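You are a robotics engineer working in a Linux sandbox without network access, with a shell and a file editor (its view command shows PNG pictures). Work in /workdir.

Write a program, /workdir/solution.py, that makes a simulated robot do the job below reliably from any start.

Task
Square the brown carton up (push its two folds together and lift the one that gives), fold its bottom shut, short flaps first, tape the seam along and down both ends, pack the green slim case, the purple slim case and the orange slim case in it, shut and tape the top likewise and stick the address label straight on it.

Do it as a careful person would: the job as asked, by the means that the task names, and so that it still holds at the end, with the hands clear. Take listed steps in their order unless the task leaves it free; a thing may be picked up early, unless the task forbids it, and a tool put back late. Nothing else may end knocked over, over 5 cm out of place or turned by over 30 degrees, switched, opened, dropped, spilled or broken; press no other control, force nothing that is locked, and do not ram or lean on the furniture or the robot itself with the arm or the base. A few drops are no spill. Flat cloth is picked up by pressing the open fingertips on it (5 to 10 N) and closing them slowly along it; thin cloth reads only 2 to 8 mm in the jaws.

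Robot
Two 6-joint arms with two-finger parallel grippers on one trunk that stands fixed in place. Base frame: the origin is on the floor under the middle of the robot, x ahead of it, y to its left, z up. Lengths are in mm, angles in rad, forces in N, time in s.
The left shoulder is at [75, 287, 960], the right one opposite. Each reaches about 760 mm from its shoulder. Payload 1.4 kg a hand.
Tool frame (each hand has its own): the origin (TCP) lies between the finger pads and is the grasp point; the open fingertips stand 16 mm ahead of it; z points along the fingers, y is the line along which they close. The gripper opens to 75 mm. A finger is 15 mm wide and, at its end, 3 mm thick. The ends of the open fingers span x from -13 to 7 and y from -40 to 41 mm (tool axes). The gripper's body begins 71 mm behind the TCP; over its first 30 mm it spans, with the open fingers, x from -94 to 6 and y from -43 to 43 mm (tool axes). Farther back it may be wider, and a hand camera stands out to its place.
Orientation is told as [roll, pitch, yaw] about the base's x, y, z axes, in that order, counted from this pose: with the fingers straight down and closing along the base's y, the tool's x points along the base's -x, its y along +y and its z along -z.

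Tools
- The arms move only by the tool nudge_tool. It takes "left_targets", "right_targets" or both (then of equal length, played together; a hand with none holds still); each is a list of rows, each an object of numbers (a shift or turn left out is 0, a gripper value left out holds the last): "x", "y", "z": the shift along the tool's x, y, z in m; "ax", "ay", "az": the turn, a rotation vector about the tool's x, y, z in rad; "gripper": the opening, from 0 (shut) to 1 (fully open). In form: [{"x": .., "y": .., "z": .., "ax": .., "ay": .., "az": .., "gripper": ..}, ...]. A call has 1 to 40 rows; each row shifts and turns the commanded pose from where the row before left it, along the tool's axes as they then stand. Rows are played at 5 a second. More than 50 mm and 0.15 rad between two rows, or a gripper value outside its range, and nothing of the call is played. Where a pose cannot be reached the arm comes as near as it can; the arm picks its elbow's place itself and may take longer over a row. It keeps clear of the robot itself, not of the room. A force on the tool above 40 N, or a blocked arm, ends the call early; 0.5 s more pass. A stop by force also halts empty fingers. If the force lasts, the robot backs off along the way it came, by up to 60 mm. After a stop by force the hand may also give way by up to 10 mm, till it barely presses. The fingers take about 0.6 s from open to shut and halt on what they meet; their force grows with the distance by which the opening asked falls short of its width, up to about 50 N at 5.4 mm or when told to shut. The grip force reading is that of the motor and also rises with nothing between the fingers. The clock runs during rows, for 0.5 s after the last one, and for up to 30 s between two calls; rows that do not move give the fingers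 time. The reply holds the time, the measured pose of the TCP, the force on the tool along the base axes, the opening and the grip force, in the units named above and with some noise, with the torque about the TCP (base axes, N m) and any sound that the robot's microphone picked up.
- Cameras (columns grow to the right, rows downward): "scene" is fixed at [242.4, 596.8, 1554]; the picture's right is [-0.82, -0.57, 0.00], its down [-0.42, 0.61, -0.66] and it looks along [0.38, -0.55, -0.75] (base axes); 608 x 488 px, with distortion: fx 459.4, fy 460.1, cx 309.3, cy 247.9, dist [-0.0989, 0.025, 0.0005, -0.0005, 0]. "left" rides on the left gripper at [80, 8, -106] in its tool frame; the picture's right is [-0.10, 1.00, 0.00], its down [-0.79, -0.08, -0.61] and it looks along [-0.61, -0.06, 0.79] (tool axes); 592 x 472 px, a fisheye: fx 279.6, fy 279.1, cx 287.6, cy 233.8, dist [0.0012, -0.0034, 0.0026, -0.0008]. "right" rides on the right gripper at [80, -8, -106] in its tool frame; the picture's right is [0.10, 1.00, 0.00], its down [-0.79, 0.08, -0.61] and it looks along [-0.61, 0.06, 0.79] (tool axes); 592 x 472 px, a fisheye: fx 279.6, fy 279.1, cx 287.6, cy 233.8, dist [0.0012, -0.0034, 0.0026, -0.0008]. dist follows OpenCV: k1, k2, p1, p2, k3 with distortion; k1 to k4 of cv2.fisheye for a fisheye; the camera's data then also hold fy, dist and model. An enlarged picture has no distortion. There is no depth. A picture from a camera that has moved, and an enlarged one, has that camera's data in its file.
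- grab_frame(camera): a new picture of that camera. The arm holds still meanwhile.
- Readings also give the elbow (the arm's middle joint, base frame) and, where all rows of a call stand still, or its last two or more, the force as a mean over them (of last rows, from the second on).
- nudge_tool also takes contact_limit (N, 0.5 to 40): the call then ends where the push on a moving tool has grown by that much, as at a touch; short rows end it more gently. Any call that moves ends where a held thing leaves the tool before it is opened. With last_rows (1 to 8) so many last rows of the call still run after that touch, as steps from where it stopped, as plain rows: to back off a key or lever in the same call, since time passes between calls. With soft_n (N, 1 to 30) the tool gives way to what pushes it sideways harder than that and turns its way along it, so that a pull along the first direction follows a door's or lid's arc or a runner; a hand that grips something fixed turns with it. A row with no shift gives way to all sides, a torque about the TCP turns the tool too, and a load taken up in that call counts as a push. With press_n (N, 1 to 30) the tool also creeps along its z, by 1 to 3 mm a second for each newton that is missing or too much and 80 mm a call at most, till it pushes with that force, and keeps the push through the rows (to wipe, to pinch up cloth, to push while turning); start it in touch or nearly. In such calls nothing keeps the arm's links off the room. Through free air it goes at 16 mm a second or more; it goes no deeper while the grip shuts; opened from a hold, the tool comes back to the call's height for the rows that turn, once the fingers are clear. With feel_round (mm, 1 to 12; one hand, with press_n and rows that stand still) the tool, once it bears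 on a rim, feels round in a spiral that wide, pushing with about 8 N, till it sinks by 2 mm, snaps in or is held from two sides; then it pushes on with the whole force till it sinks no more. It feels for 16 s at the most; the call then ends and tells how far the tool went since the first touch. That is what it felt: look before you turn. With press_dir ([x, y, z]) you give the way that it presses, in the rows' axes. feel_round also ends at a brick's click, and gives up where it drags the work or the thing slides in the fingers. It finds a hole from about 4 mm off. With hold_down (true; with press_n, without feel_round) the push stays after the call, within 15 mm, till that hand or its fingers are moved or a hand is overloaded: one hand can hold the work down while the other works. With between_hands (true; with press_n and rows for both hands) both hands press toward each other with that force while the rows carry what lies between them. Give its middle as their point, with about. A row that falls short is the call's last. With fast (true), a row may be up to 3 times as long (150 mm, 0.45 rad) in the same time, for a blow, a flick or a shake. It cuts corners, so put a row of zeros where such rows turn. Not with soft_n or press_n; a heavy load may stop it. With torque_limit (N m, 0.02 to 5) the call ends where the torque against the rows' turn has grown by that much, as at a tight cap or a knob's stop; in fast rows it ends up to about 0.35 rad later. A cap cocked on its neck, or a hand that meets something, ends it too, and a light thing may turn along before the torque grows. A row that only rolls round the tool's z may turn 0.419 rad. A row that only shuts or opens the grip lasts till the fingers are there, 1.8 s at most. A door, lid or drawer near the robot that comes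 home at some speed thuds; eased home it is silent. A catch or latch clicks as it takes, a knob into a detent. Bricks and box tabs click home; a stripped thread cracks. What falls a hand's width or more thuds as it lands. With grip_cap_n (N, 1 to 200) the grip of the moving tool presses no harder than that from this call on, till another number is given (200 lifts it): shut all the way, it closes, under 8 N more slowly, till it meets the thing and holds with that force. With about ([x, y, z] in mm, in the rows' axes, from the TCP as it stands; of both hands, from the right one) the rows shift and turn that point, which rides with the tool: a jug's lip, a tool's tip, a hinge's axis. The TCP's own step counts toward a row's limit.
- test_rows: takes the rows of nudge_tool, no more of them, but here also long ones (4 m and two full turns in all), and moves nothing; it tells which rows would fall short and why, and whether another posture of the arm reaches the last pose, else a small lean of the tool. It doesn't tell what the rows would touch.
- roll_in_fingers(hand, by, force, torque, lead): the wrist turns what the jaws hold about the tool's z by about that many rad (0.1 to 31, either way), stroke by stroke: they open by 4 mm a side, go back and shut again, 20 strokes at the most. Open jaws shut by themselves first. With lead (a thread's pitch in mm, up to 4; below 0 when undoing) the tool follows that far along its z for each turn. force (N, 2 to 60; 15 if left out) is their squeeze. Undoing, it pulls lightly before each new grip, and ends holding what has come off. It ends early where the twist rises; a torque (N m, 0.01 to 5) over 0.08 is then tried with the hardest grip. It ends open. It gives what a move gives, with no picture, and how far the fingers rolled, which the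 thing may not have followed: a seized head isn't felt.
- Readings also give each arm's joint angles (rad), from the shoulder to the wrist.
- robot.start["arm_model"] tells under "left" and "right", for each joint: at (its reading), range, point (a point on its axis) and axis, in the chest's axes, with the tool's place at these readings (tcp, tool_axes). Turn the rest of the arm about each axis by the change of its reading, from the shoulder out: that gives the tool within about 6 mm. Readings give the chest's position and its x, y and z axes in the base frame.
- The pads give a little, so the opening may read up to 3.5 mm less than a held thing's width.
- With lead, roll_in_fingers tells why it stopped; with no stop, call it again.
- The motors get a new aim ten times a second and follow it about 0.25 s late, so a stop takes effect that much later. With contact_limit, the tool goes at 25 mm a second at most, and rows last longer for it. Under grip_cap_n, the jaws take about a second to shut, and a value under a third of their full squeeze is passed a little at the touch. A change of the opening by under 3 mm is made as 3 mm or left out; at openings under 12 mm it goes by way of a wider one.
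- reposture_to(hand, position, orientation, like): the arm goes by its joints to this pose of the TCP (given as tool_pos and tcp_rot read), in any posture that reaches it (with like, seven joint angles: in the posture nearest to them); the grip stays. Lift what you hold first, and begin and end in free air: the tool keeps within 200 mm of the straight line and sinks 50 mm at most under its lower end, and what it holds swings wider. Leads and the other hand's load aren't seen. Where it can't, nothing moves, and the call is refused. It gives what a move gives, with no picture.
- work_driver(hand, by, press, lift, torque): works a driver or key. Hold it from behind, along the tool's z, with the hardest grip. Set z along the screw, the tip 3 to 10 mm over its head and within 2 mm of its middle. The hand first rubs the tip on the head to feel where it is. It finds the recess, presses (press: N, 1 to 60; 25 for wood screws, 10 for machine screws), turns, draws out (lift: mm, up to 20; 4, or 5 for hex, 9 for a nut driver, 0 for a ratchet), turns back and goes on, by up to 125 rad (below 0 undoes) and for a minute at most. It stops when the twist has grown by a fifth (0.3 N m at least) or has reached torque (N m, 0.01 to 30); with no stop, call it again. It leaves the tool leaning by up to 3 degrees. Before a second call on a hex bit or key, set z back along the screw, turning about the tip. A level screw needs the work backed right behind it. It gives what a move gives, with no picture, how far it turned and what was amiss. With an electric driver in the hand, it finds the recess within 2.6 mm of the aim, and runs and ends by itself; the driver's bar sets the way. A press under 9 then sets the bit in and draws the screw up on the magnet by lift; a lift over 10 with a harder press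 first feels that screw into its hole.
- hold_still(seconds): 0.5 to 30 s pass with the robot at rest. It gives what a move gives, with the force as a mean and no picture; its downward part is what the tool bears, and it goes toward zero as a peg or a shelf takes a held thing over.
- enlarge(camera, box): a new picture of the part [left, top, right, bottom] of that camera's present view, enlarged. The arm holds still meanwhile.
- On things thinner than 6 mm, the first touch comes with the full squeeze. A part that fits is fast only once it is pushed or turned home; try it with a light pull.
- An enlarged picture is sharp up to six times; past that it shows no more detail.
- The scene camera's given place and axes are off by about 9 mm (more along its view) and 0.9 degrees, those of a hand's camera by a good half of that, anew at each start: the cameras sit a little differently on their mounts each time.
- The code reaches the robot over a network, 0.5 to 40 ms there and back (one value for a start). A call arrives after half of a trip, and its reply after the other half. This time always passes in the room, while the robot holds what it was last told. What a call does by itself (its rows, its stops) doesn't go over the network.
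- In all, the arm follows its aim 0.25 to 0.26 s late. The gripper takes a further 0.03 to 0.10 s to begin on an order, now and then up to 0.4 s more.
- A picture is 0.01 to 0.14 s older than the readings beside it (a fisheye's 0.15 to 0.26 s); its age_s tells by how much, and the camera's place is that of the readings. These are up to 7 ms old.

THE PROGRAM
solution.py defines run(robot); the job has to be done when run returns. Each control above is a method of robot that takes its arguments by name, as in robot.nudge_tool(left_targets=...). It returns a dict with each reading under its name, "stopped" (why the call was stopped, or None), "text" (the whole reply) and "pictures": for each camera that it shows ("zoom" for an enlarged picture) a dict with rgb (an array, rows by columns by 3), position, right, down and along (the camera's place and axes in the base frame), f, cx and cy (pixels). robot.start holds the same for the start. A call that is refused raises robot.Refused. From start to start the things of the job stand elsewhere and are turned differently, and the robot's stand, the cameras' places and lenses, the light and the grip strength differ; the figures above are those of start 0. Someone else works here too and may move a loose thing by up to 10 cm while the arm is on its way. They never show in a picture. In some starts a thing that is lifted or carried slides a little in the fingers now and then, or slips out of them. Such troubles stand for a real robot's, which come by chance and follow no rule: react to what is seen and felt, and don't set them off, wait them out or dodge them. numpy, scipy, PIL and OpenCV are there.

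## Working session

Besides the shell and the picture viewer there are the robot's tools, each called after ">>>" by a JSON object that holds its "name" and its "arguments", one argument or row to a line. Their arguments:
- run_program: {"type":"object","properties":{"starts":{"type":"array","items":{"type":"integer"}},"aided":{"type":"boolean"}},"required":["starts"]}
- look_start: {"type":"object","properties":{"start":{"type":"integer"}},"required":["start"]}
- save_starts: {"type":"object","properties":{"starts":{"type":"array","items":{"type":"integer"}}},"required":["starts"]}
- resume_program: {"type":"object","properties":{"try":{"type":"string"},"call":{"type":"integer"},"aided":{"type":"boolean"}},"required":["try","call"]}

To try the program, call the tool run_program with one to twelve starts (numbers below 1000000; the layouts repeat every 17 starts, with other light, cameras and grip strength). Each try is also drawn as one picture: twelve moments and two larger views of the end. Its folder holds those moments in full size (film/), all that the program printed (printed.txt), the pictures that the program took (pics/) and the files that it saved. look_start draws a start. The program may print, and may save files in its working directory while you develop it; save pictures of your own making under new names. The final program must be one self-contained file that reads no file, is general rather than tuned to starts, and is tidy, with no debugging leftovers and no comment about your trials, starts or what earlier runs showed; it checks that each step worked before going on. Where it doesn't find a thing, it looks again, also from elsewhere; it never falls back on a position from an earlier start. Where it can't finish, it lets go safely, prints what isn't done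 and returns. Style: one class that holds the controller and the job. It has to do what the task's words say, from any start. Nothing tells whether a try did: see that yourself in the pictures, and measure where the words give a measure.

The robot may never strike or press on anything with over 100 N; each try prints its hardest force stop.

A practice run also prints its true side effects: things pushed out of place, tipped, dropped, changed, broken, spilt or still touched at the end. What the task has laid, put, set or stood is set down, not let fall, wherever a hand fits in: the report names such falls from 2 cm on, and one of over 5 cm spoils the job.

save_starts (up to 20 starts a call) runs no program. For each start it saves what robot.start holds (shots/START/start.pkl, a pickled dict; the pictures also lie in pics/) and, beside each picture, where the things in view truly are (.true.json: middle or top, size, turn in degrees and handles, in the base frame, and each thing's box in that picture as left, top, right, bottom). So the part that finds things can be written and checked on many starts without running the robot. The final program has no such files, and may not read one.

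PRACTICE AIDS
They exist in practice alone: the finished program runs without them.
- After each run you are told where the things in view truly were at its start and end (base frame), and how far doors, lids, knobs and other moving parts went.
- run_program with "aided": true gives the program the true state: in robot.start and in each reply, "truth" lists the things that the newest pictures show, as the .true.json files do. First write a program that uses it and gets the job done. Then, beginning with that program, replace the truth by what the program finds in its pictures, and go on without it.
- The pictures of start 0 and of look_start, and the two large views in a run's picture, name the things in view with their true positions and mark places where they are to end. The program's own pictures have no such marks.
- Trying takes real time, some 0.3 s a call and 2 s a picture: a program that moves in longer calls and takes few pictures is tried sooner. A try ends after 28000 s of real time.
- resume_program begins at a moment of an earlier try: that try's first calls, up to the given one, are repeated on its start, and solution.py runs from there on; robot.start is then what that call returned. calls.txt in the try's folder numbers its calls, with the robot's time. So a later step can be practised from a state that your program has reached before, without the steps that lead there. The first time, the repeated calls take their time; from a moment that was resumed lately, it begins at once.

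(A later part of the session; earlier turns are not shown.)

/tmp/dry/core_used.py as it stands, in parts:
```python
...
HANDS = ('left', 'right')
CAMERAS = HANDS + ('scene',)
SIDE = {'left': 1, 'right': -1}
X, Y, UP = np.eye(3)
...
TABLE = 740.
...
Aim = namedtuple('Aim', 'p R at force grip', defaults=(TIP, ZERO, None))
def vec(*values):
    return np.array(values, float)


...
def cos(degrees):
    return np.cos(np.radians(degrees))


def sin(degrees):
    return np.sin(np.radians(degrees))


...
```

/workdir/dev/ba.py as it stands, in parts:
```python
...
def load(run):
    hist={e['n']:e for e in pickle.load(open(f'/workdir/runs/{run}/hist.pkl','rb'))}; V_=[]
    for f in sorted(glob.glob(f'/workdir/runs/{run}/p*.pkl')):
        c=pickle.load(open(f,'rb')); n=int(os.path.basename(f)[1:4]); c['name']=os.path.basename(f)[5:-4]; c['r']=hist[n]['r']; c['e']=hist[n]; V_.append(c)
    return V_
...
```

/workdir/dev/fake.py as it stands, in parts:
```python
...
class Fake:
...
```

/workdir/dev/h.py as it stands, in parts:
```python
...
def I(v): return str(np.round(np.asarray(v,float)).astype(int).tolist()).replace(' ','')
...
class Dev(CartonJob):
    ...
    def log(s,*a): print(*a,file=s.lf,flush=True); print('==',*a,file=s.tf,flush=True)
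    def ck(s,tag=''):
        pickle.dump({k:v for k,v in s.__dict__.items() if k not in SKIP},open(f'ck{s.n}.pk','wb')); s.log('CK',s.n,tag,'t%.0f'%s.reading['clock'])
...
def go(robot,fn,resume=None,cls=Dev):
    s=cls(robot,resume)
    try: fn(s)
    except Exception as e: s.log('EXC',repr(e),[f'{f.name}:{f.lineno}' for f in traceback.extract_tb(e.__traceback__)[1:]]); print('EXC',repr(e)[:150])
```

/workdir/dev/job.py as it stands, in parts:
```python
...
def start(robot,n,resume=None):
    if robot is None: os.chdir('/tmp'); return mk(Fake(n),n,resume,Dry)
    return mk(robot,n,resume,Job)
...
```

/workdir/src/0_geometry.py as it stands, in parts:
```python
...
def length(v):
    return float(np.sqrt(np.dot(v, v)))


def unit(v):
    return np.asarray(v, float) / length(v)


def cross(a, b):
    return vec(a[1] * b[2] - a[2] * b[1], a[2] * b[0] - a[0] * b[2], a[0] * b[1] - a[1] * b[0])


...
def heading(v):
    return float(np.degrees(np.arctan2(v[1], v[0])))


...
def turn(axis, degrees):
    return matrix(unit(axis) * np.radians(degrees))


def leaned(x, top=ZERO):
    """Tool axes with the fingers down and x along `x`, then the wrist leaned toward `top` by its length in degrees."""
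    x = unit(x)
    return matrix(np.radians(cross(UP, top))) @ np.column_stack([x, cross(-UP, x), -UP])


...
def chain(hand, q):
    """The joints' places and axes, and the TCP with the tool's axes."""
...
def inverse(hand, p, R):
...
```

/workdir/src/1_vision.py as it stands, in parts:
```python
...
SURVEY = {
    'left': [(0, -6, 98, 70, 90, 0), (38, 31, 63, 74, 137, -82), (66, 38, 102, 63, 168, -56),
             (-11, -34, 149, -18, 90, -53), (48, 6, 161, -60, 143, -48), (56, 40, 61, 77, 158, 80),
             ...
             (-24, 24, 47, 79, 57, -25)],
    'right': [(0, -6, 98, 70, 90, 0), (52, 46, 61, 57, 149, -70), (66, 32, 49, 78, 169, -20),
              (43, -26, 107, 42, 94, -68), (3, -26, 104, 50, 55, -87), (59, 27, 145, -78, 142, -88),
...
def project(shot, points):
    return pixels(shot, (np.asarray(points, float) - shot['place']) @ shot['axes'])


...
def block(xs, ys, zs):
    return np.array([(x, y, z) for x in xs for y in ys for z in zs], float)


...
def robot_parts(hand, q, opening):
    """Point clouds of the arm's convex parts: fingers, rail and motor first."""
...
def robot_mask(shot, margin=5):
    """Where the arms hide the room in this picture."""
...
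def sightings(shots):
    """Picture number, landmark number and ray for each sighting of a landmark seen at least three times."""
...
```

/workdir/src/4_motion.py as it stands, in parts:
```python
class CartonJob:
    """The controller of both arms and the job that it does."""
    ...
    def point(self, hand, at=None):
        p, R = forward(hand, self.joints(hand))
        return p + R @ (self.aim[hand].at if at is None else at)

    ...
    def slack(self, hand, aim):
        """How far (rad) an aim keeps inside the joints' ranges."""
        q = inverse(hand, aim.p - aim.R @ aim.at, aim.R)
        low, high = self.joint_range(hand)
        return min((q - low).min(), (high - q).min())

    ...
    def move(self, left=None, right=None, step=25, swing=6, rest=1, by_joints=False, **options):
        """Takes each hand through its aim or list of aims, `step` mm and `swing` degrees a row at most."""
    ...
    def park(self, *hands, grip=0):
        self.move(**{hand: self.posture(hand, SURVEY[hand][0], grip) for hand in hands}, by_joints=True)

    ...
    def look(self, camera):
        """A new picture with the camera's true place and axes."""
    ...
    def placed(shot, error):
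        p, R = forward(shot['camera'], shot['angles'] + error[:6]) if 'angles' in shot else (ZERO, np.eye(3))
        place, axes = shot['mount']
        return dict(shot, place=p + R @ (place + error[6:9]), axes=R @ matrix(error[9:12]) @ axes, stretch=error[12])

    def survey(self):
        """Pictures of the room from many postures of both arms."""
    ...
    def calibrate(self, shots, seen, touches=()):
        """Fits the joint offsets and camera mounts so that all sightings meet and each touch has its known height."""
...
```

>>> {"name": "run_program", "arguments": {
  "starts": [4,0,9],
  "aided": true
}}

```text
start 4: the program ran to its end; ended at 154 s after 87 calls; force stops 0; side effects: none; picture: runs/066_start4/film.png
truly, at the start (base frame, mm): brown carton middle [435.0, 235.0, 742.0], turned -90.0 degrees; green slim case middle [317.0, -175.0, 759.0], turned -90.0 degrees; brown carton inside top [390.0, 235.0, 828.0], turned -90.0 degrees; purple slim case middle [401.0, -175.0, 759.0], turned -90.0 degrees; orange slim case middle [485.0, -175.0, 759.0], turned -90.0 degrees; address label middle [605.0, -180.0, 815.0], turned -90.0 degrees; brown carton right bottom flap middle [345.0, 40.0, 745.0], turned to -0.0 degrees (shut 90.0, open 0.0); brown carton back bottom flap middle [341.0, 65.0, 752.0], turned to 0.0 degrees (shut 90.0, open 0.0); brown carton back wall middle [435.0, 65.0, 752.0], turned to 178.0 degrees (shut 90.0, open 0.0); brown carton front bottom flap middle [341.0, 235.0, 742.0], turned to 0.0 degrees (shut 90.0, open 0.0); brown carton left bottom flap middle [345.0, 260.0, 749.0], turned to 0.0 degrees (shut 90.0, open 0.0); brown carton back top flap middle [529.0, 65.0, 752.0], turned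 to 0.0 degrees (shut 90.0, open 0.0); brown carton left wall middle [435.0, 260.0, 749.0], turned to 2.0 degrees (shut 90.0, open 0.0); label feeder middle [631.0, -180.0, 777.0], turned -90.0 degrees; brown carton front top flap middle [529.0, 235.0, 742.0], turned to 0.0 degrees (shut 90.0, open 0.0); brown carton left top flap middle [525.0, 260.0, 749.0], turned to 0.0 degrees (shut 90.0, open 0.0)
truly, at the end (base frame, mm): brown carton middle [435.0, 234.0, 742.0], turned -90.0 degrees; green slim case middle [317.0, -175.0, 759.0], turned -90.0 degrees; brown carton inside top [390.0, 234.0, 828.0], turned -90.0 degrees; purple slim case middle [401.0, -175.0, 759.0], turned -90.0 degrees; orange slim case middle [485.0, -175.0, 759.0], turned -90.0 degrees; address label middle [605.0, -180.0, 815.0], turned -90.0 degrees; brown carton left bottom flap middle [345.0, 260.0, 749.0], turned to 0.0 degrees (shut 90.0, open 0.0); brown carton front bottom flap middle [341.0, 235.0, 742.0], turned to 0.0 degrees (shut 90.0, open 0.0); brown carton left wall middle [435.0, 259.0, 749.0], turned to 2.0 degrees (shut 90.0, open 0.0); brown carton left top flap middle [525.0, 259.0, 749.0], turned to 0.0 degrees (shut 90.0, open 0.0); brown carton front top flap middle [529.0, 234.0, 742.0], turned to 0.0 degrees (shut 90.0, open 0.0); red tape gun middle [469.0, 484.0, 769.0], turned 10.0 degrees; brown carton back bottom flap middle [340.0, 65.0, 752.0], turned to 0.0 degrees (shut 90.0, open 0.0); brown carton back wall middle [434.0, 64.0, 752.0], turned to 178.0 degrees (shut 90.0, open 0.0); brown carton right bottom flap middle [344.0, 39.0, 745.0], turned to 0.0 degrees (shut 90.0, open 0.0); brown carton right wall middle [434.0, 39.0, 745.0], turned to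 2.0 degrees (shut 90.0, open 0.0)
truly, parts that move: brown carton right bottom flap turns from 90 (shut) to 0 (open) degrees: -0 at the start, -0 to -0 on the way, 0 at the end; brown carton back bottom flap turns from 90 (shut) to 0 (open) degrees: 0 at the start, 0 to 0 on the way, 0 at the end; brown carton back wall turns from 90 (shut) to 0 (open) degrees: 178 at the start, 178 to 178 on the way, 178 at the end; brown carton front bottom flap turns from 90 (shut) to 0 (open) degrees: 0 at the start, 0 to 0 on the way, 0 at the end; brown carton left bottom flap turns from 90 (shut) to 0 (open) degrees: 0 at the start, 0 to 0 on the way, 0 at the end; brown carton back top flap turns from 90 (shut) to 0 (open) degrees: 0 at the start, 0 to 0 on the way, 0 at the end; brown carton left wall turns from 90 (shut) to 0 (open) degrees: 2 at the start, 2 to 2 on the way, 2 at the end; brown carton front top flap turns from 90 (shut) to 0 (open) degrees: 0 at the start, 0 to 0 on the way, 0 at the end

start 0: the program ran to its end; ended at 161 s after 92 calls; force stops 0; side effects: none; picture: runs/066_start0/film.png
truly, at the start (base frame, mm): brown carton middle [535.0, 235.0, 742.0], turned -90.0 degrees; green slim case middle [399.0, -202.0, 759.0], turned -61.0 degrees; brown carton inside top [490.0, 235.0, 828.0], turned -90.0 degrees; purple slim case middle [501.0, -175.0, 759.0], turned -90.0 degrees; orange slim case middle [604.0, -195.0, 759.0], turned 71.0 degrees; address label middle [705.0, -180.0, 815.0], turned -90.0 degrees; brown carton back bottom flap middle [441.0, 65.0, 752.0], turned to 0.0 degrees (shut 90.0, open 0.0); brown carton right bottom flap middle [445.0, 40.0, 745.0], turned to -0.0 degrees (shut 90.0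, open 0.0); brown carton front bottom flap middle [441.0, 235.0, 742.0], turned to 0.0 degrees (shut 90.0, open 0.0); brown carton left bottom flap middle [445.0, 260.0, 749.0], turned to 0.0 degrees (shut 90.0, open 0.0); brown carton back wall middle [535.0, 65.0, 752.0], turned to 178.0 degrees (shut 90.0, open 0.0); brown carton left wall middle [535.0, 260.0, 749.0], turned to 2.0 degrees (shut 90.0, open 0.0); brown carton back top flap middle [629.0, 65.0, 752.0], turned to 0.0 degrees (shut 90.0, open 0.0)
truly, at the end (base frame, mm): brown carton middle [536.0, 233.0, 742.0], turned -91.0 degrees; green slim case middle [399.0, -202.0, 759.0], turned -61.0 degrees; brown carton inside top [491.0, 234.0, 829.0], turned -91.0 degrees; purple slim case middle [501.0, -175.0, 759.0], turned -90.0 degrees; orange slim case middle [604.0, -195.0, 759.0], turned 71.0 degrees; address label middle [705.0, -180.0, 815.0], turned -90.0 degrees; brown carton left bottom flap middle [447.0, 260.0, 749.0], turned to 0.0 degrees (shut 90.0, open 0.0); brown carton front bottom flap middle [442.0, 235.0, 742.0], turned to -0.0 degrees (shut 90.0, open 0.0); brown carton left wall middle [536.0, 259.0, 749.0], turned to 2.0 degrees (shut 90.0, open 0.0); brown carton back bottom flap middle [439.0, 65.0, 752.0], turned to 0.0 degrees (shut 90.0, open 0.0); brown carton right bottom flap middle [442.0, 40.0, 745.0], turned to 0.0 degrees (shut 90.0, open 0.0); brown carton left top flap middle [626.0, 257.0, 749.0], turned to 0.0 degrees (shut 90.0, open 0.0); brown carton back wall middle [533.0, 64.0, 752.0], turned to 178.0 degrees (shut 90.0, open 0.0); red tape gun middle [569.0, 484.0, 769.0], turned 10.0 degrees; brown carton front top flap middle [630.0, 232.0, 742.0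], turned to -0.0 degrees (shut 90.0, open 0.0); brown carton right wall middle [532.0, 38.0, 745.0], turned to 2.0 degrees (shut 90.0, open 0.0)
truly, parts that move: brown carton back bottom flap turns from 90 (shut) to 0 (open) degrees: 0 at the start, 0 to 0 on the way, 0 at the end; brown carton right bottom flap turns from 90 (shut) to 0 (open) degrees: -0 at the start, -0 to -0 on the way, 0 at the end; brown carton front bottom flap turns from 90 (shut) to 0 (open) degrees: 0 at the start, 0 to 0 on the way, -0 at the end; brown carton left bottom flap turns from 90 (shut) to 0 (open) degrees: 0 at the start, 0 to 0 on the way, 0 at the end; brown carton back wall turns from 90 (shut) to 0 (open) degrees: 178 at the start, 178 to 178 on the way, 178 at the end; brown carton left wall turns from 90 (shut) to 0 (open) degrees: 2 at the start, 2 to 2 on the way, 2 at the end; brown carton back top flap turns from 90 (shut) to 0 (open) degrees: 0 at the start, 0 to 0 on the way, 0 at the end; brown carton left top flap turns from 90 (shut) to 0 (open) degrees: 0 at the start, 0 to 0 on the way, 0 at the end

start 9: the program ran to its end; ended at 155 s after 88 calls; force stops 0; side effects: none; picture: runs/066_start9/film.png
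truly, at the start (base frame, mm): brown carton middle [520.0, 156.0, 742.0], turned -117.0 degrees; green slim case middle [353.0, -253.0, 759.0], turned -96.0 degrees; brown carton inside top [480.0, 176.0, 828.0], turned -117.0 degrees; purple slim case middle [445.0, -263.0, 759.0], turned -79.0 degrees; orange slim case middle [582.0, -227.0, 759.0], turned -90.0 degrees; address label middle [727.0, -215.0, 815.0], turned -111.0 degrees; brown carton back bottom flap middle [358.0, 48.0, 752.0], turned to 0.0 degrees (shut 90.0, open 0.0); brown carton right bottom flap middle [350.0, 24.0, 745.0], turned to -0.0 degrees (shut 90.0, open 0.0); brown carton back wall middle [441.0, 5.0, 752.0], turned to 178.0 degrees (shut 90.0, open 0.0); brown carton right wall middle [429.0, -17.0, 745.0], turned to 2.0 degrees (shut 90.0, open 0.0); brown carton front bottom flap middle [436.0, 199.0, 742.0], turned to 0.0 degrees (shut 90.0, open 0.0); brown carton left bottom flap middle [451.0, 220.0, 749.0], turned to 0.0 degrees (shut 90.0, open 0.0); brown carton back top flap middle [524.0, -38.0, 752.0], turned to 0.0 degrees (shut 90.0, open 0.0); brown carton left wall middle [531.0, 178.0, 749.0], turned to 2.0 degrees (shut 90.0, open 0.0); brown carton front top flap middle [603.0, 113.0, 742.0], turned to 0.0 degrees (shut 90.0, open 0.0); brown carton left top flap middle [611.0, 137.0, 749.0], turned to 0.0 degrees (shut 90.0, open 0.0)
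truly, at the end (base frame, mm): brown carton middle [518.0, 156.0, 742.0], turned -117.0 degrees; green slim case middle [353.0, -253.0, 759.0], turned -96.0 degrees; brown carton inside top [479.0, 176.0, 828.0], turned -117.0 degrees; purple slim case middle [445.0, -263.0, 759.0], turned -79.0 degrees; orange slim case middle [582.0, -227.0, 759.0], turned -90.0 degrees; address label middle [727.0, -215.0, 815.0], turned -111.0 degrees; brown carton left bottom flap middle [450.0, 219.0, 749.0], turned to 0.0 degrees (shut 90.0, open 0.0); brown carton front bottom flap middle [435.0, 199.0, 742.0], turned to 0.0 degrees (shut 90.0, open 0.0); brown carton left wall middle [530.0, 178.0, 749.0], turned to 2.0 degrees (shut 90.0, open 0.0); brown carton back bottom flap middle [357.0, 48.0, 752.0], turned to 0.0 degrees (shut 90.0, open 0.0); brown carton right bottom flap middle [349.0, 24.0, 745.0], turned to 0.0 degrees (shut 90.0, open 0.0); brown carton right top flap middle [509.0, -59.0, 745.0], turned to 0.0 degrees (shut 90.0, open 0.0); brown carton right wall middle [429.0, -18.0, 745.0], turned to 2.0 degrees (shut 90.0, open 0.0); red tape gun middle [595.0, 460.0, 769.0], turned 16.0 degrees; brown carton back top flap middle [524.0, -38.0, 752.0], turned to 0.0 degrees (shut 90.0, open 0.0); brown carton back wall middle [441.0, 5.0, 752.0], turned to 178.0 degrees (shut 90.0, open 0.0)
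truly, parts that move: brown carton back bottom flap turns from 90 (shut) to 0 (open) degrees: 0 at the start, 0 to 0 on the way, 0 at the end; brown carton right bottom flap turns from 90 (shut) to 0 (open) degrees: -0 at the start, -0 to -0 on the way, 0 at the end; brown carton back wall turns from 90 (shut) to 0 (open) degrees: 178 at the start, 178 to 178 on the way, 178 at the end; brown carton right wall turns from 90 (shut) to 0 (open) degrees: 2 at the start, 2 to 2 on the way, 2 at the end; brown carton front bottom flap turns from 90 (shut) to 0 (open) degrees: 0 at the start, 0 to 0 on the way, 0 at the end; brown carton left bottom flap turns from 90 (shut) to 0 (open) degrees: 0 at the start, 0 to 0 on the way, 0 at the end; brown carton back top flap turns from 90 (shut) to 0 (open) degrees: 0 at the start, 0 to 0 on the way, 0 at the end; brown carton left wall turns from 90 (shut) to 0 (open) degrees: 2 at the start, 2 to 2 on the way, 2 at the end
```

```bash
cd /workdir; dev/L; sed -n '30,40p' runs/066_start4/trace.txt
```

```text
--- 066_start0
cal 8473 1124 px 0.64 cpu 13 3 [266 374 547 282 293 478 459 192 231 397 269 255 241 445 180 392 359 268 349 350 344 443 367 365 327]
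left [ 0.7 0.3 0.3 0.2 0.3 -2.6] [ 0.8 -2.8 7.2] [-0.2 -0.2 0.2] -0.29
right [-1.2 0.9 -0.2 1.6 -2.5 -1.9] [-0.4 6.4 1. ] [-0.7 0. -0.2] 0.04
scene [0. 0. 0. 0. 0. 0.] [-5.9 -0.8 -4.5] [ 0.1 0.9 -0.3] -0.09
CK 52 cal t90
left card [515,275,747] [2.8 3.2 2.8]
left table [515,363,740] [-5.8 -6.3 -5.9]
right card [515,65,747] [3.8 4.6 4.4]
right table [515,-61,740] [-4.4 -8.3 -7.9]
--- 066_start4
cal 8176 1136 px 0.64 cpu 12 3 [343 341 452 243 249 390 374 235 237 377 271 273 226 431 234 395 310 255 336 322 374 398 369 427 314]
left [ 1.3 0.3 -0.9 0.9 2.6 1.5] [1.4 1. 2.9] [ 0.1 -0.2 -0.1] -0.19
right [-0.5 -0.4 0.7 -0. -0.9 -1.7] [4.7 9.9 0.7] [-0.5 -0. -0.2] -0.40
scene [0. 0. 0. 0. 0. 0.] [ 1.1 -1.7 -6.9] [ 0.5 0.4 -0.1] -0.34
CK 52 cal t90
left card [415,275,747] [8.6 9.8 9.6]
left table [415,363,740] [-0.4 0.6 -0. ]
right card [415,65,747] [11. 11.8 11.8]
right table [415,-61,740] [-1.2 -0.1 0.1]
--- 066_start9
cal 9197 1258 px 0.67 cpu 13 3 [305 432 587 370 327 505 490 275 268 476 386 387 294 446 242 392 321 309 344 296 193 463 373 401 315]
left [ 0.7 -0.1 0.5 1. -0.9 -3.2] [5.2 1.6 4.4] [-0.4 0.1 0.1] 0.01
right [-0.9 0.7 0.6 3. -0.8 -1.1] [ 6.4 -4.1 -7.5] [-0.2 0.2 0. ] 0.26
scene [0. 0. 0. 0. 0. 0.] [ -5.5 -8. -11.4] [ 0.4 1. -0.9] -0.58
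CK 52 cal t90
left card [520,201,747] [5.2 5.4 5.1]
left table [560,279,740] [-5.3 -4.7 -4.4]
right card [425,14,747] [5.1 6.5 4.9]
right table [368,-99,740] [-4.4 -3.2 -3.7]
== left [ 1.3  0.3 -0.9  0.9  2.6  1.5] [1.4 1.  2.9] [ 0.1 -0.2 -0.1] -0.19
== right [-0.5 -0.4  0.7 -0.  -0.9 -1.7] [4.7 9.9 0.7] [-0.5 -0.  -0.2] -0.40
== scene [0. 0. 0. 0. 0. 0.] [ 1.1 -1.7 -6.9] [ 0.5  0.4 -0.1] -0.34
== CK 52 cal t90
#54 t106 main:12 l p[413,275,807] e[-2,0,0] r[0,0,1] F[0,0,0] g0 m1.00
#55 t108 settle:460<main:12 l p[415,273,808] e[0,-2,1] r[0,0,0] F[0,0,0] g0 m1.00
#56 t108 settle:460<main:12 l p[415,275,807] e[0,0,0] r[0,0,0] F[0,0,0] g0 m1.00
#57 t111 main:12 l p[409,276,749] e[-6,1,12] r[0,1,0] F[3,-1,-10] g0 m0.92
#58 t112 main:13 l p[411,276,750] e[3,0,1] r[0,-1,0] F[0,0,-3] g0 m0.90
#59 t112 main:13 l p[411,276,750] e[0,0,0] r[0,0,0] F[0,0,-7] g0 m0.91
== left card [415,275,747] [8.6 9.8 9.6]
```

```bash
cd /workdir
cat > /tmp/pk.py <<'E'
import sys; sys.path.insert(0,'/workdir/dev')
from fake import *
s=Dev(Fake(4)); s.nopics=1; base={c:s.look(c) for c in CAMERAS}
sc=np.array([pickle.load(open(f'/workdir/shots/{n}/start.pkl','rb'))['pictures']['scene']['position'] for n in range(17)]); print(sc.min(0),sc.max(0))
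box=block((300,430,560),(-50,90,230),(745,840,925)); gun=block((330,480,650),(400,540),(770,)); cases=block((260,400,550,720),(-330,-100),(770,))
def segd(a,b,P): d=b-a; t=np.clip((P-a)@d/(d@d),0,1); return np.linalg.norm(P-a-t[:,None]*d,axis=1)
rng=np.random.default_rng(0)
for h in HANDS:
    out=[]
    for _ in range(2500):
        p=rng.uniform((180,350,970),(400,580,1060)) if h=='left' else rng.uniform((220,-340,980),(380,-150,1080))
        R=leaned(turn(UP,rng.uniform(-60,60))@-X,vec(*rng.uniform(-40,40,2),0)); a=Aim(p,R,ZERO)
        if s.slack(h,a)<.25: continue
        q=inverse(h,p,R); parts=robot_parts(h,q,0); A=np.vstack(parts)
        if A[:,1].min()<-400: continue
        sh=s.placed(dict(base[h],angles=q,arms={h:(q,0)}),np.zeros(13)); m=robot_mask(sh)
        def vis(P):
            u=project(sh,P); ok=(u[:,0]>15)&(u[:,0]<577)&(u[:,1]>10)&(u[:,1]<462)&(np.hypot(u[:,0]-288,u[:,1]-234)<290); u=np.clip(u,0,(591,471)).astype(int); return (ok&~m[u[:,1],u[:,0]]).mean()
        pl=chain(h,q)[0]; C=np.vstack([np.linspace(pl[2],pl[3],5),pl[4],p-80*R[:,2],p+R@vec(85,0,-126),p+R@vec(-50,0,-120)])
        v=np.mean([segd(c,t,C).min()>65 for c in sc[::2] for t in box[::2]]); vg=np.mean([segd(c,t,C).min()>65 for c in sc[::2] for t in (gun if h=='left' else cases)])
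        o=(vis(box),vis(gun if h=='left' else cases),v,vg); out.append((np.dot(o,(1.5,1,2,.5))-.1*abs(q[5]),o,I(p),I(np.degrees(q))))
    for o in sorted(out,key=lambda o:-o[0])[:4]: print(h,'%.2f'%o[0],np.round(o[1],2).tolist(),*o[2:])
E
python3 /tmp/pk.py
```

```text
[-323.8  474.5 1373.3] [ 368.  1193.  2278.5]
left 4.70 [0.96, 1.0, 0.9, 1.0] [185,353,1001] [-5,-59,135,66,99,-23]
left 4.56 [0.96, 1.0, 0.85, 0.94] [225,380,989] [-49,-30,127,66,57,-31]
left 4.56 [0.89, 1.0, 0.93, 0.94] [191,450,1042] [-60,-38,120,67,64,-59]
left 4.53 [0.96, 1.0, 0.83, 0.98] [231,368,996] [-28,-38,129,61,75,-31]
right 4.99 [1.0, 1.0, 1.0, 1.0] [261,-293,1021] [-12,-25,116,68,71,-6]
right 4.89 [0.96, 1.0, 1.0, 1.0] [226,-200,1080] [2,-36,114,71,64,29]
right 4.87 [1.0, 0.88, 1.0, 1.0] [292,-243,1005] [17,-35,129,46,94,-1]
right 4.86 [1.0, 0.88, 1.0, 1.0] [317,-222,1003] [-5,-8,113,59,56,10]
```

```bash
cd /workdir; sed -i "s/'left': \[(0, -6, 98, 70, 90, 0),/'left': [(-25, -38, 128, 62, 78, -30),/; s/'right': \[(0, -6, 98, 70, 90, 0),/'right': [(0, -25, 116, 66, 75, 0),/" src/1_vision.py
cat > src/2_shapes.py <<'E'


def ramp(values, zero, one):
    return np.clip((values - zero) / (one - zero), 0, 1)


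def table_colour(shot):
    """The commonest colourless shade on the table in this picture."""
    where = project(shot, block(np.arange(360, 640, 8), np.arange(-380, 580, 8), (TABLE,))).round().astype(int)
    where = where[((where >= 0) & (where < shot['rgb'].shape[1::-1])).all(1)]
    where = where[~robot_mask(shot)[where[:, 1], where[:, 0]]]
    colours = np.log(cv2.blur(shot['rgb'], (3, 3))[where[:, 1], where[:, 0]] + 3.)
    colours = colours[colours[:, 1] > np.percentile(colours[:, 1], 80) - .45]
    warmth = colours[:, 0] - colours[:, 2]
    return np.median(colours[warmth < np.percentile(warmth, 15) + .12], 0)


def likeness(shot, kind):
    """Per pixel: 1 where it has the colour of `kind`, -1 where it has not, 0 where the picture cannot tell."""
    raw = cv2.GaussianBlur(shot['rgb'].astype(np.float32), (0, 0), .8)
    red, green, blue = np.moveaxis(np.log(raw + 3) - shot['table'], 2, 0)
    a, b = red - green, green - blue
    lit = ramp(np.maximum(red, green), -1.5, -1.1)
    if kind == 'card':
        match = (2 * ramp(b, .07, .23) * ramp(a, -.05, .05) - 1) * ramp(a, .6, .5) * lit
    elif kind == 'tape':
        match = 2 * ramp(b, .45, .65) * ramp(a, .2, .3) - 1
    elif kind == 'red':
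        match = 2 * ramp(a - b, .2, .45) * ramp(a, .25, .45) * ramp(b, -.25, -.15) * lit - 1
    elif kind == 'orange':
        match = 2 * ramp(a, .3, .5) * ramp(a - .6 * b, .1, .25) * ramp(b, .15, .3) - 1
    elif kind == 'green':
        match = 2 * ramp(a, -.08, -.22) * ramp(green, -.1, -.3) - 1
    elif kind == 'purple':
        match = 2 * ramp(b, -.1, -.3) * ramp(a, 0, .08) - 1
    else:
        white = ramp(blue, .12, .32) * ramp(abs(b), .25, .15)
        match = 2 * cv2.morphologyEx(white, cv2.MORPH_CLOSE, np.ones((7, 7))) - 1
    return (match * ~robot_mask(shot, 3) * (raw.max(2) > 6)).astype(np.float32)


def sample(shot, image, points):
    """The image's values at a grid of points in the room; 0 outside the picture."""
    ahead = (points - shot['place']) @ shot['axes'][:, 2] > .3 * np.linalg.norm(points - shot['place'], axis=-1)
    return cv2.remap(image, project(shot, points).astype(np.float32), None, cv2.INTER_LINEAR) * ahead.astype(np.float32)


def plane(centre, u, v, half_u, half_v, step):
    a, b = np.meshgrid(np.arange(-half_u, half_u + 1, step), np.arange(-half_v, half_v + 1, step))
    return centre + a[..., None] * u + b[..., None] * v


def sweep(shots, kind, size, centre, reach):
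    """Place and heading of the level rectangle near `centre` that best shows the colour, with less of it around."""
    maps = [likeness(shot, kind) for shot in shots]
    best = []
    for angle in range(-90, 90, 6):
        grid = plane(centre, turn(UP, angle) @ X, turn(UP, angle) @ Y, reach, reach, 4)
        votes = sum(sample(shot, image, grid) for shot, image in zip(shots, maps))
        inner = cv2.blur(votes, tuple(side // 4 | 1 for side in size))
        score = inner - .5 * cv2.blur(np.maximum(votes, 0), tuple(side // 4 + 12 | 1 for side in size))
        best.append((score.max(), *grid.reshape(-1, 3)[score.argmax(), :2], angle))
    return np.array(max(best)[1:])


def window(shot, kind, centre, radius):
    """The colour's likeness as a lens without distortion would see it round `centre`, and that lens."""
    ahead = unit(centre - shot['place'])
    right = unit(cross(shot['axes'][:, 1], ahead))
    axes = np.column_stack([right, cross(ahead, right), ahead])
    distance = max(length(centre - shot['place']), .7 * radius)
    grid = plane(shot['place'] + distance * ahead, right, axes[:, 1], radius, radius, radius / 200)[:401, :401]
    return sample(shot, likeness(shot, kind), grid), shot['place'], axes, 200 * distance / radius


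def outline(view, parts):
    image, place, axes, focal = view
    mask = np.zeros(image.shape, np.uint8)
    for part in parts:
        local = (part - place) @ axes
        corners = 200 + focal * local[:, :2] / np.maximum(local[:, 2:], 20)
        cv2.fillConvexPoly(mask, cv2.convexHull((16 * corners).astype(np.int32)), 1, cv2.LINE_8, 4)
    return mask


def fit(shots, kind, shape, start, steps, radius):
    """The values near `start` for which the convex parts of shape(*values) best cover the colour in all pictures.

    Also gives the share of the shape that shows the colour, from -1 to 1, in the pictures that see it.
    """
    views = [window(shot, kind, np.vstack(shape(*start)).mean(0), radius) for shot in shots]

    def score(values):
        parts = shape(*values)
        return sum(np.vdot(view[0], outline(view, parts)) for view in views)

    values, best = np.array(start, float), score(start)
    for scale in .5 ** np.arange(6):
        for _ in range(12):
            before = values
            for step in np.diag(steps) * scale:
                for trial in (values + step, values - step):
                    if (found := score(trial)) > best:
                        values, best = trial, found
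                        break
            if values is before:
                break
    masks = [outline(view, shape(*values)) for view in views]
    seen = sum(np.vdot(abs(view[0]), mask) for view, mask in zip(views, masks))
    return values, best / max(seen, .4 * max(mask.sum() for mask in masks), 1)


def lying(points, x, y, angle):
    """Points of a thing's own frame, for that thing on the table at this place and heading."""
    return points @ turn(UP, angle).T + vec(x, y, TABLE)


def disc(x, y, radius, zs):
    return np.array([(x + radius * cos(t), y + radius * sin(t), z) for t in range(0, 360, 20) for z in zs])


def carton_panels(centre, u, v, w, upper=(0, 0, 0, 0), lower=(0, 0, 0, 0)):
    """Walls and flaps of the carton, whose axis is w; the flaps' angles are those at +u, -u, +v and -v."""
    panels = []
    walls = ((u, 113, v, 88, 47), (-u, 113, v, 88, 47), (v, 88, u, 113, 50.5), (-v, 88, u, 113, 50.5))
    for (out, away, along, half, high), *angles in zip(walls, upper, lower):
        edge = centre + out * away + np.outer((-1, 1), along) * half
        hinge = centre + out * away + np.outer((-1, 1), along) * (half - 9)
        panels.append(np.vstack([edge + w * high, edge - w * high]))
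        for end, angle in zip((w, -w), angles):
            panels.append(np.vstack([hinge + end * high, hinge + end * (high + 86 * cos(angle)) - out * 86 * sin(angle)]))
    return panels


def flat_shape(x, y, angle):
    return [lying(block((-135.5, 135.5), (-193, 193), (1, 10)), x, y, angle)]


def tube_shape(x, y, angle, lean):
    """The open carton lying on a short wall, its long walls leaning to the left by `lean`."""
    w, v = turn(UP, angle)[:, :2].T
    u = UP * cos(lean) + v * sin(lean)
    return carton_panels(vec(x, y, TABLE) + 113 * u, u, v, w)


def case_shape(x, y, angle):
    rounded = [block((-a, a), (-b, b), (19 - c, 19 + c)) for a, b, c in ((77, 18, 11), (69, 26, 11), (69, 18, 19), (73.5, 22.5, 15.5))]
    return [lying(np.vstack(rounded), x, y, angle)]


def gun_shape(x, y, angle):
    """The tape gun's red parts, handle and hub, with the head toward `angle`."""
    return [lying(block((-153, -29), (-27, -5), (17, 41)), x, y, angle), lying(disc(35, 9, 36, (55, 57)), x, y, angle)]


def label_shape(x, y, angle, z=75):
    return [lying(block((-57, 57), (-38, 38), (z,)), x, y, angle)]
E
cat > dev/pv.py <<'E'
"""offline perception helpers"""
import sys; sys.path.insert(0,'/workdir/dev')
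from fake import *
import glob
def load(run,pat): return [pickle.load(open(f,'rb')) for f in sorted(glob.glob(f'/workdir/runs/{run}/{pat}.pkl'))]
def show(shots,kind,parts,radius,size=300):
    o=[]
    for sh in shots:
        c=np.vstack(parts).mean(0); v=window(sh,kind,c,radius); g=plane(v[1]+v[2][:,2]*v[3]*radius/200,v[2][:,0],v[2][:,1],radius,radius,radius/200)[:401,:401]
        im=np.dstack([sample(sh,sh['rgb'][:,:,k].astype(np.float32),g) for k in(2,1,0)]).astype(np.uint8); w=np.dstack([(v[0]*100+128).astype(np.uint8)]*3)
        ct=cv2.findContours(outline(v,parts),cv2.RETR_LIST,cv2.CHAIN_APPROX_NONE)[0]
        for x in(im,w): cv2.drawContours(x,ct,-1,(255,255,0) if x is im else (0,0,255),1)
        o.append(np.vstack([cv2.resize(x,(size,size),interpolation=cv2.INTER_AREA) for x in(im,w)]))
    return np.hstack(o)
E
cat > solution.py <<'E'
import sys; sys.path.insert(0,'/workdir/dev')
from h import *
def main(s):
    shots=s.survey(); seen=sightings(shots); e=s.calibrate(shots,seen); s.log('cal',len(seen[0]),'px %.2f'%(e*280))
    s.shots,s.seen=[{k:v for k,v in x.items() if k!='rgb'} for x in shots],seen
    for c in CAMERAS: s.look(c,'rest_'+c)
    s.ck('cal')
def run(robot): go(robot,main)
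E
cat > /tmp/t.py <<'E'
from pv import *
s=Dev(Fake(4)); s.nopics=1
lo=[]
def mv(*a,**k):
    q0={h:s.wanted[h] for h in HANDS}; CartonJob.move(s,*a,**k)
    for h in HANDS:
        if np.abs(q0[h]-s.wanted[h]).max()>.01:
            P=np.vstack([np.vstack(robot_parts(h,q,0)[:11]) for q in np.linspace(q0[h],s.wanted[h],12)]); lo.append((h[0],I(P.min(0)),I(P.max(0))))
s.move=mv; s.survey(); print([lo[i] for i in(0,1,2,14,15,27)])
E
cd dev; python3 /tmp/t.py 2>&1 || PYTHONPATH=. python3 /tmp/t.py
```

```text
Traceback (most recent call last):
  File "/tmp/t.py", line 1, in <module>
    from pv import *
ModuleNotFoundError: No module named 'pv'Traceback (most recent call last):
  File "/tmp/t.py", line 1, in <module>
    from pv import *
  File "/workdir/dev/pv.py", line 3, in <module>
    from fake import *
  File "/workdir/dev/fake.py", line 3, in <module>
    from h import *
  File "/workdir/dev/h.py", line 6, in <module>
    from core_used import *
  File "/tmp/dry/core_used.py", line 7, in <module>
    import cv2
ModuleNotFoundError: No module named 'cv2'
```

```bash
cd /workdir; printf '#!/bin/bash\nPYTHONPATH=$PYTHONPATH:/workdir/dev exec timeout ${T:-500} python3 "$@"\n' > dev/py; chmod +x dev/py; dev/py /tmp/t.py
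```

```text
[('l', '[67,67,980]', '[360,409,1233]'), ('r', '[114,-341,959]', '[411,-65,1234]'), ('l', '[67,-6,980]', '[505,446,1250]'), ('l', '[67,307,980]', '[518,495,1326]'), ('r', '[114,-341,950]', '[501,124,1237]'), ('r', '[114,-341,901]', '[517,169,1245]')]
```

```bash
cd /workdir; cat > /tmp/t.py <<'E'
from pv import *
ims=[]
for run in('066_start4','066_start0','066_start9'):
    ck=pickle.load(open(f'/workdir/runs/{run}/ck52.pk','rb')); S=[CartonJob.placed(x,ck['errors'][x['camera']]) for x in load(run,'p*')][:25]
    for x in S: x['arms']={h:(q+ck['errors'][h][:6],w) for h,(q,w) in x['arms'].items()}
    T={}
    for x in S: T.update(x['truth'])
    use=[S[0],S[1],S[20]]
    for x in use: x['table']=table_colour(x)
    print(run,[np.exp(x['table']).round() for x in use])
    row=[]
    for name,kind,shape,size,z,steps,rad in(('brown carton','card',flat_shape,(271,386),748,(10,10,3),280),('green slim case','green',case_shape,(150,50),765,(6,6,4),130),('purple slim case','purple',case_shape,(150,50),765,(6,6,4),130),('orange slim case','orange',case_shape,(150,50),765,(6,6,4),130),('red tape gun','red',gun_shape,(124,24),775,(6,6,3),200),('address label','white',label_shape,(114,76),815,(5,5,4),110)):
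        t0=time.time(); g=sweep(use,kind,size,vec(480,{'card':170,'red':480}.get(kind,-190),z),{'card':340,'white':340}.get(kind,280))
        if kind=='red': g[:2]-=(turn(UP,g[2])@vec(-91,-16,0))[:2]
        x,q=fit(use,kind,shape,g,steps,rad); t=T.get(name)
        if t:
            c=vec(*t['centre']); yaw=t['yaw']
            if kind=='card': c=c+turn(UP,yaw)@vec(85,0,0)
            if kind in('card','white'): yaw+=90
            print('  ',kind,'sweep',I(g),'err',x[:2]-c[:2],'%.1f'%((x[2]-yaw+90)%180-90),'q%.2f'%q,'%.1fs'%(time.time()-t0))
        if run=='066_start4': row.append(show(use[:3],kind,shape(*x),rad,200))
    if row: cv2.imwrite('/workdir/dev/a.png',np.vstack([np.hstack(row[:3]),np.hstack(row[3:])]))
E
dev/py /tmp/t.py
```

```text
066_start4 [array([140., 135., 128.]), array([144., 142., 135.]), array([149., 131., 118.])]
   card sweep [432,146,0] err [-6.8 -3.7] -0.2 q0.97 0.6s
   green sweep [632,-355,84] err [ 314.6 -167.8] -2.0 q0.00 0.5s
   purple sweep [632,-355,84] err [ 230.6 -167.8] -2.0 q0.00 0.5s
   orange sweep [632,-355,84] err [ 146.6 -167.8] -2.0 q0.00 0.6s
   red sweep [470,486,12] err [-1.  -2.5] 0.5 q0.86 0.6s
   white sweep [31,-362,-24] err [-628.7 -153.6] 5.2 q1.00 0.6s
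066_start0 [array([172., 164., 153.]), array([189., 184., 169.]), array([144., 141., 130.])]
   card sweep [524,146,0] err [-10.4  -4. ] -0.8 q0.92 0.7s
   green sweep [551,-354,84] err [ 152.2 -140.3] -31.0 q0.00 0.6s
   purple sweep [551,-354,84] err [  50.2 -167.3] -2.0 q0.00 0.6s
   orange sweep [538,-176,84] err [-74.5  16. ] 7.0 q0.04 0.6s
   red sweep [568,482,12] err [-3.9 -4.9] 2.0 q0.70 0.5s
   white sweep [680,-174,0] err [-22.7   6. ] 1.0 q0.45 0.6s
066_start9 [array([172., 168., 160.]), array([162., 160., 152.]), array([152., 150., 140.])]
   card sweep [460,71,-30] err [-19.2  -6.9] -0.8 q0.93 0.7s
   green sweep [561,-303,84] err [201.6 -50. ] 0.0 q0.00 0.5s
   purple sweep [561,-303,84] err [109.6 -40. ] -17.0 q0.00 0.5s
   orange sweep [537,-220,66] err [-51.2   3.9] -28.0 q0.33 0.4s
   red sweep [589,442,12] err [-10.6 -13.6] -0.4 q0.64 0.4s
   white sweep [698,-212,-24] err [-28.2   0. ] 0.0 q0.59 0.6s
```

View /workdir/dev/a.png

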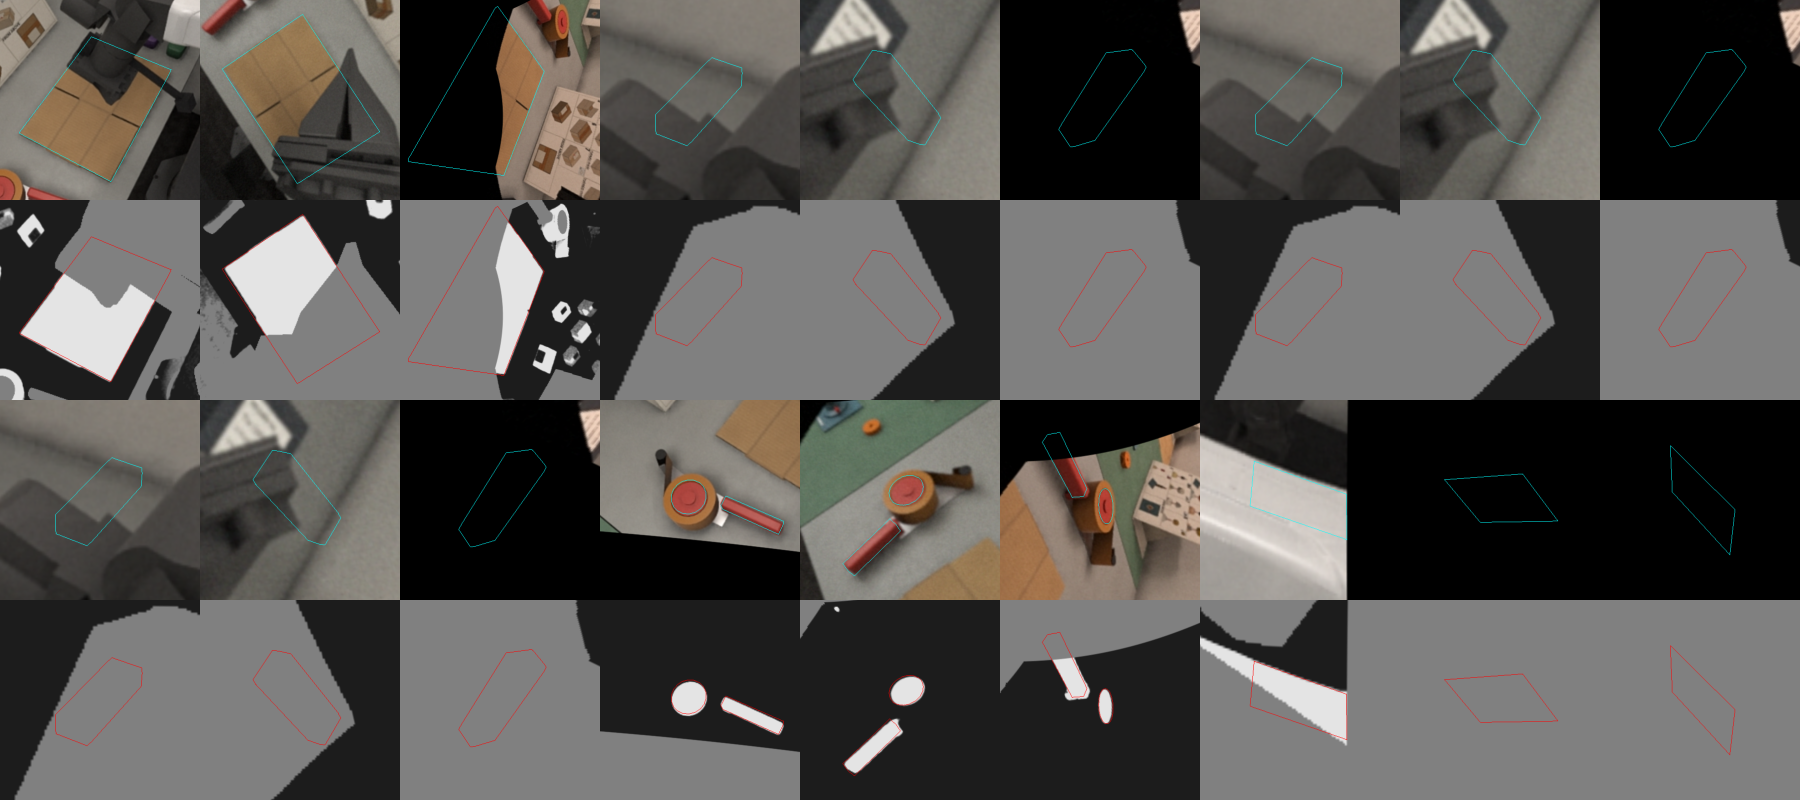

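```bash
cd /workdir; cat > /tmp/t.py <<'E'
from pv import *
for run in('066_start4','066_start0','066_start9'):
    ck=pickle.load(open(f'/workdir/runs/{run}/ck52.pk','rb')); S=[CartonJob.placed(x,ck['errors'][x['camera']]) for x in load(run,'p*')]
    for x in S[:25]: x['arms']={h:(q+ck['errors'][h][:6],w) for h,(q,w) in x['arms'].items()}
    S=S[:26]; T={}
    for x in S: T.update(x['truth'])
    tb={c:table_colour(S[i]) for c,i in zip(CAMERAS,(1,20,0))}
    for x in S: x['table']=tb[x['camera']]
    print(run)
    for name,kind,shape,steps,rad in(('brown carton','card',flat_shape,(10,10,3),280),('purple slim case','purple',case_shape,(6,6,4),130),('orange slim case','orange',case_shape,(6,6,4),130),('red tape gun','red',gun_shape,(6,6,3),200),('address label','white',label_shape,(5,5,4),110)):
        t=T[name]; c=vec(*t['centre']); yaw=t['yaw']
        if kind=='card': c=c+turn(UP,yaw)@vec(85,0,0)
        if kind in('card','white'): yaw+=90
        o=''
        for cams in(CAMERAS,('left',),('right',)):
            use=[x for x in S if x['camera'] in cams and name in x['truth']]
            if len(use)<2: continue
            x,q=fit(use,kind,lambda x,y,a,z:[p+UP*z for p in shape(x,y,a)],(*c[:2],yaw,0),(*steps,4),rad)
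            o+=' | %d %s %.1f q%.2f'%(len(use),I([*(x[:2]-c[:2]),x[3]]),x[2]-yaw,q)
        print('  ',kind,I(c),o)
E
dev/py /tmp/t.py
```

```text
066_start4
   card [435,150,742]  | 26 [-4,-3,-2] -0.1 q0.98 | 12 [-5,-3,-2] -0.3 q0.98 | 12 [-4,-3,-2] 0.0 q0.97
   purple [401,-175,759]  | 26 [-4,-5,-5] 0.1 q0.89 | 12 [-8,-3,-1] 0.5 q0.88 | 12 [-3,-4,-4] -0.1 q0.90
   orange [485,-175,759]  | 26 [-3,-6,-7] 0.5 q0.79 | 12 [-6,-5,-4] 0.9 q0.72 | 12 [-3,-5,-6] 0.6 q0.84
   red [469,484,769]  | 16 [2,-3,-2] -1.0 q0.88 | 5 [4,-1,-1] -0.8 q0.92 | 9 [3,-6,-1] -1.3 q0.88
   white [605,-180,815]  | 26 [-6,-5,-4] 0.2 q0.63 | 12 [-7,-5,-4] -0.5 q0.66 | 12 [-4,-4,-5] 0.0 q0.77
066_start0
   card [535,150,742]  | 26 [-8,-2,-10] -0.8 q0.96 | 12 [-7,-5,-10] -0.8 q0.97 | 12 [-8,-2,-9] -1.1 q0.96
   purple [501,-175,759]  | 26 [-10,-4,-9] 1.0 q0.90 | 12 [-10,-4,-10] 1.2 q0.91 | 12 [-10,-3,-9] 1.0 q0.90
   orange [604,-195,759]  | 26 [-10,-6,-12] -2.2 q0.40 | 12 [-10,-4,-11] -1.5 q0.68 | 12 [-10,-6,-12] -0.1 q0.68
   red [569,484,769]  | 17 [0,-2,-8] -0.8 q0.83 | 5 [-7,-4,-5] 1.0 q0.80 | 10 [1,-4,-6] -1.7 q0.83
   white [705,-180,815]  | 26 [-11,-6,-13] -0.8 q0.52 | 12 [-10,-5,-12] 0.0 q0.34 | 12 [-13,-6,-12] -1.0 q0.60
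066_start9
   card [481,80,742]  | 26 [-17,-8,-6] -1.1 q0.95 | 12 [-15,-9,-6] -1.1 q0.95 | 12 [-16,-6,-4] -1.5 q0.95
   purple [445,-263,759]  | 26 [-19,-6,-4] -0.6 q0.87 | 12 [-19,-7,-5] -0.8 q0.88 | 12 [-18,-6,-2] 0.1 q0.84
   orange [582,-227,759]  | 26 [-16,-10,-9] 0.0 q0.74 | 12 [-17,-10,-8] 0.8 q0.77 | 12 [-16,-10,-9] 0.0 q0.72
   red [595,460,769]  | 15 [-7,-8,-8] -0.8 q0.79 | 4 [-8,-9,-7] -0.4 q0.81 | 9 [-5,-8,-7] -0.3 q0.79
   white [727,-215,815]  | 26 [-17,-11,-10] -0.8 q0.73 | 12 [-14,-12,-12] -0.2 q0.68 | 12 [-17,-11,-10] -1.0 q0.76
```

```bash
cd /workdir; cat > solution.py <<'E'
import sys; sys.path.insert(0,'/workdir/dev')
from h import *
def main(s):
    s.park(*HANDS); S=[s.look(c) for c in CAMERAS]; tb={x['camera']:table_colour(x) for x in S}
    def see(x0=None):
        S=[dict(s.look(c),table=tb[c]) for c in CAMERAS]
        g=sweep(S,'card',(271,386),vec(480,170,748),340)
        x,q=fit(S,'card',lambda x,y,a,z:[p+UP*z for p in flat_shape(x,y,a)],(*g,-5),(10,10,3,3),280)
        f=s.T(); G=turn(UP,f['yaw']); c=vec(*f['centre'])+G@vec(85,0,0); s.log('seen',x,'truth',c[:2],f['yaw']+90)
        return vec(x[0],x[1],TABLE+x[3]),turn(UP,x[2]),c,turn(UP,f['yaw']+90)
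    c,G,ct,Gt=see()
    for h,side,along in(('left',vec(0,195,0),vec(0,0,0)),('left',vec(-136.5,0,0),vec(0,40,0)),('right',vec(-136.5,0,0),vec(0,-40,0))):
        n=G@unit(side); p=c+G@(side+along); R=leaned(-X); R=frame=np.column_stack([cross(n,-UP),n,-UP])
        if R[0,0]>0 or (abs(n[0])>.7 and R[1,0]*SIDE[h]>0): R=R@turn(UP,180)
        s.go(h,Aim(p+n*20+UP*70,R),by_joints=True); s.go(h,Aim(p+n*20+UP*3,R,force=-3*UP)); z=s.point(h)[2]; p[2]=z
        s.go(h,Aim(p-n*15+UP*2,R),step=5); t=s.point(h); s.go(h,Aim(p+n*10+UP*3,R),Aim(p+n*10+UP*70,R),step=8); s.park(h)
        c,G,ct,Gt=see(); e=length(side)+2.5
        s.log(h,I(side),'z',z-740,'tip beyond edge: seen %.1f truth %.1f'%((t-c)@G@unit(side)-e,(t-ct)@Gt@unit(side)-e))
def run(robot): go(robot,main,('066_start9',52))
E
cat > /tmp/t.py <<'E'
import sys,os,runpy
from fake import *
G=runpy.run_path('/workdir/solution.py'); G['run'](Fake(int(sys.argv[1]))); print(open('log.txt').read()[-1500:])
E
cp /tmp/t.py dev/dry.py
```

```text
(no output)
```

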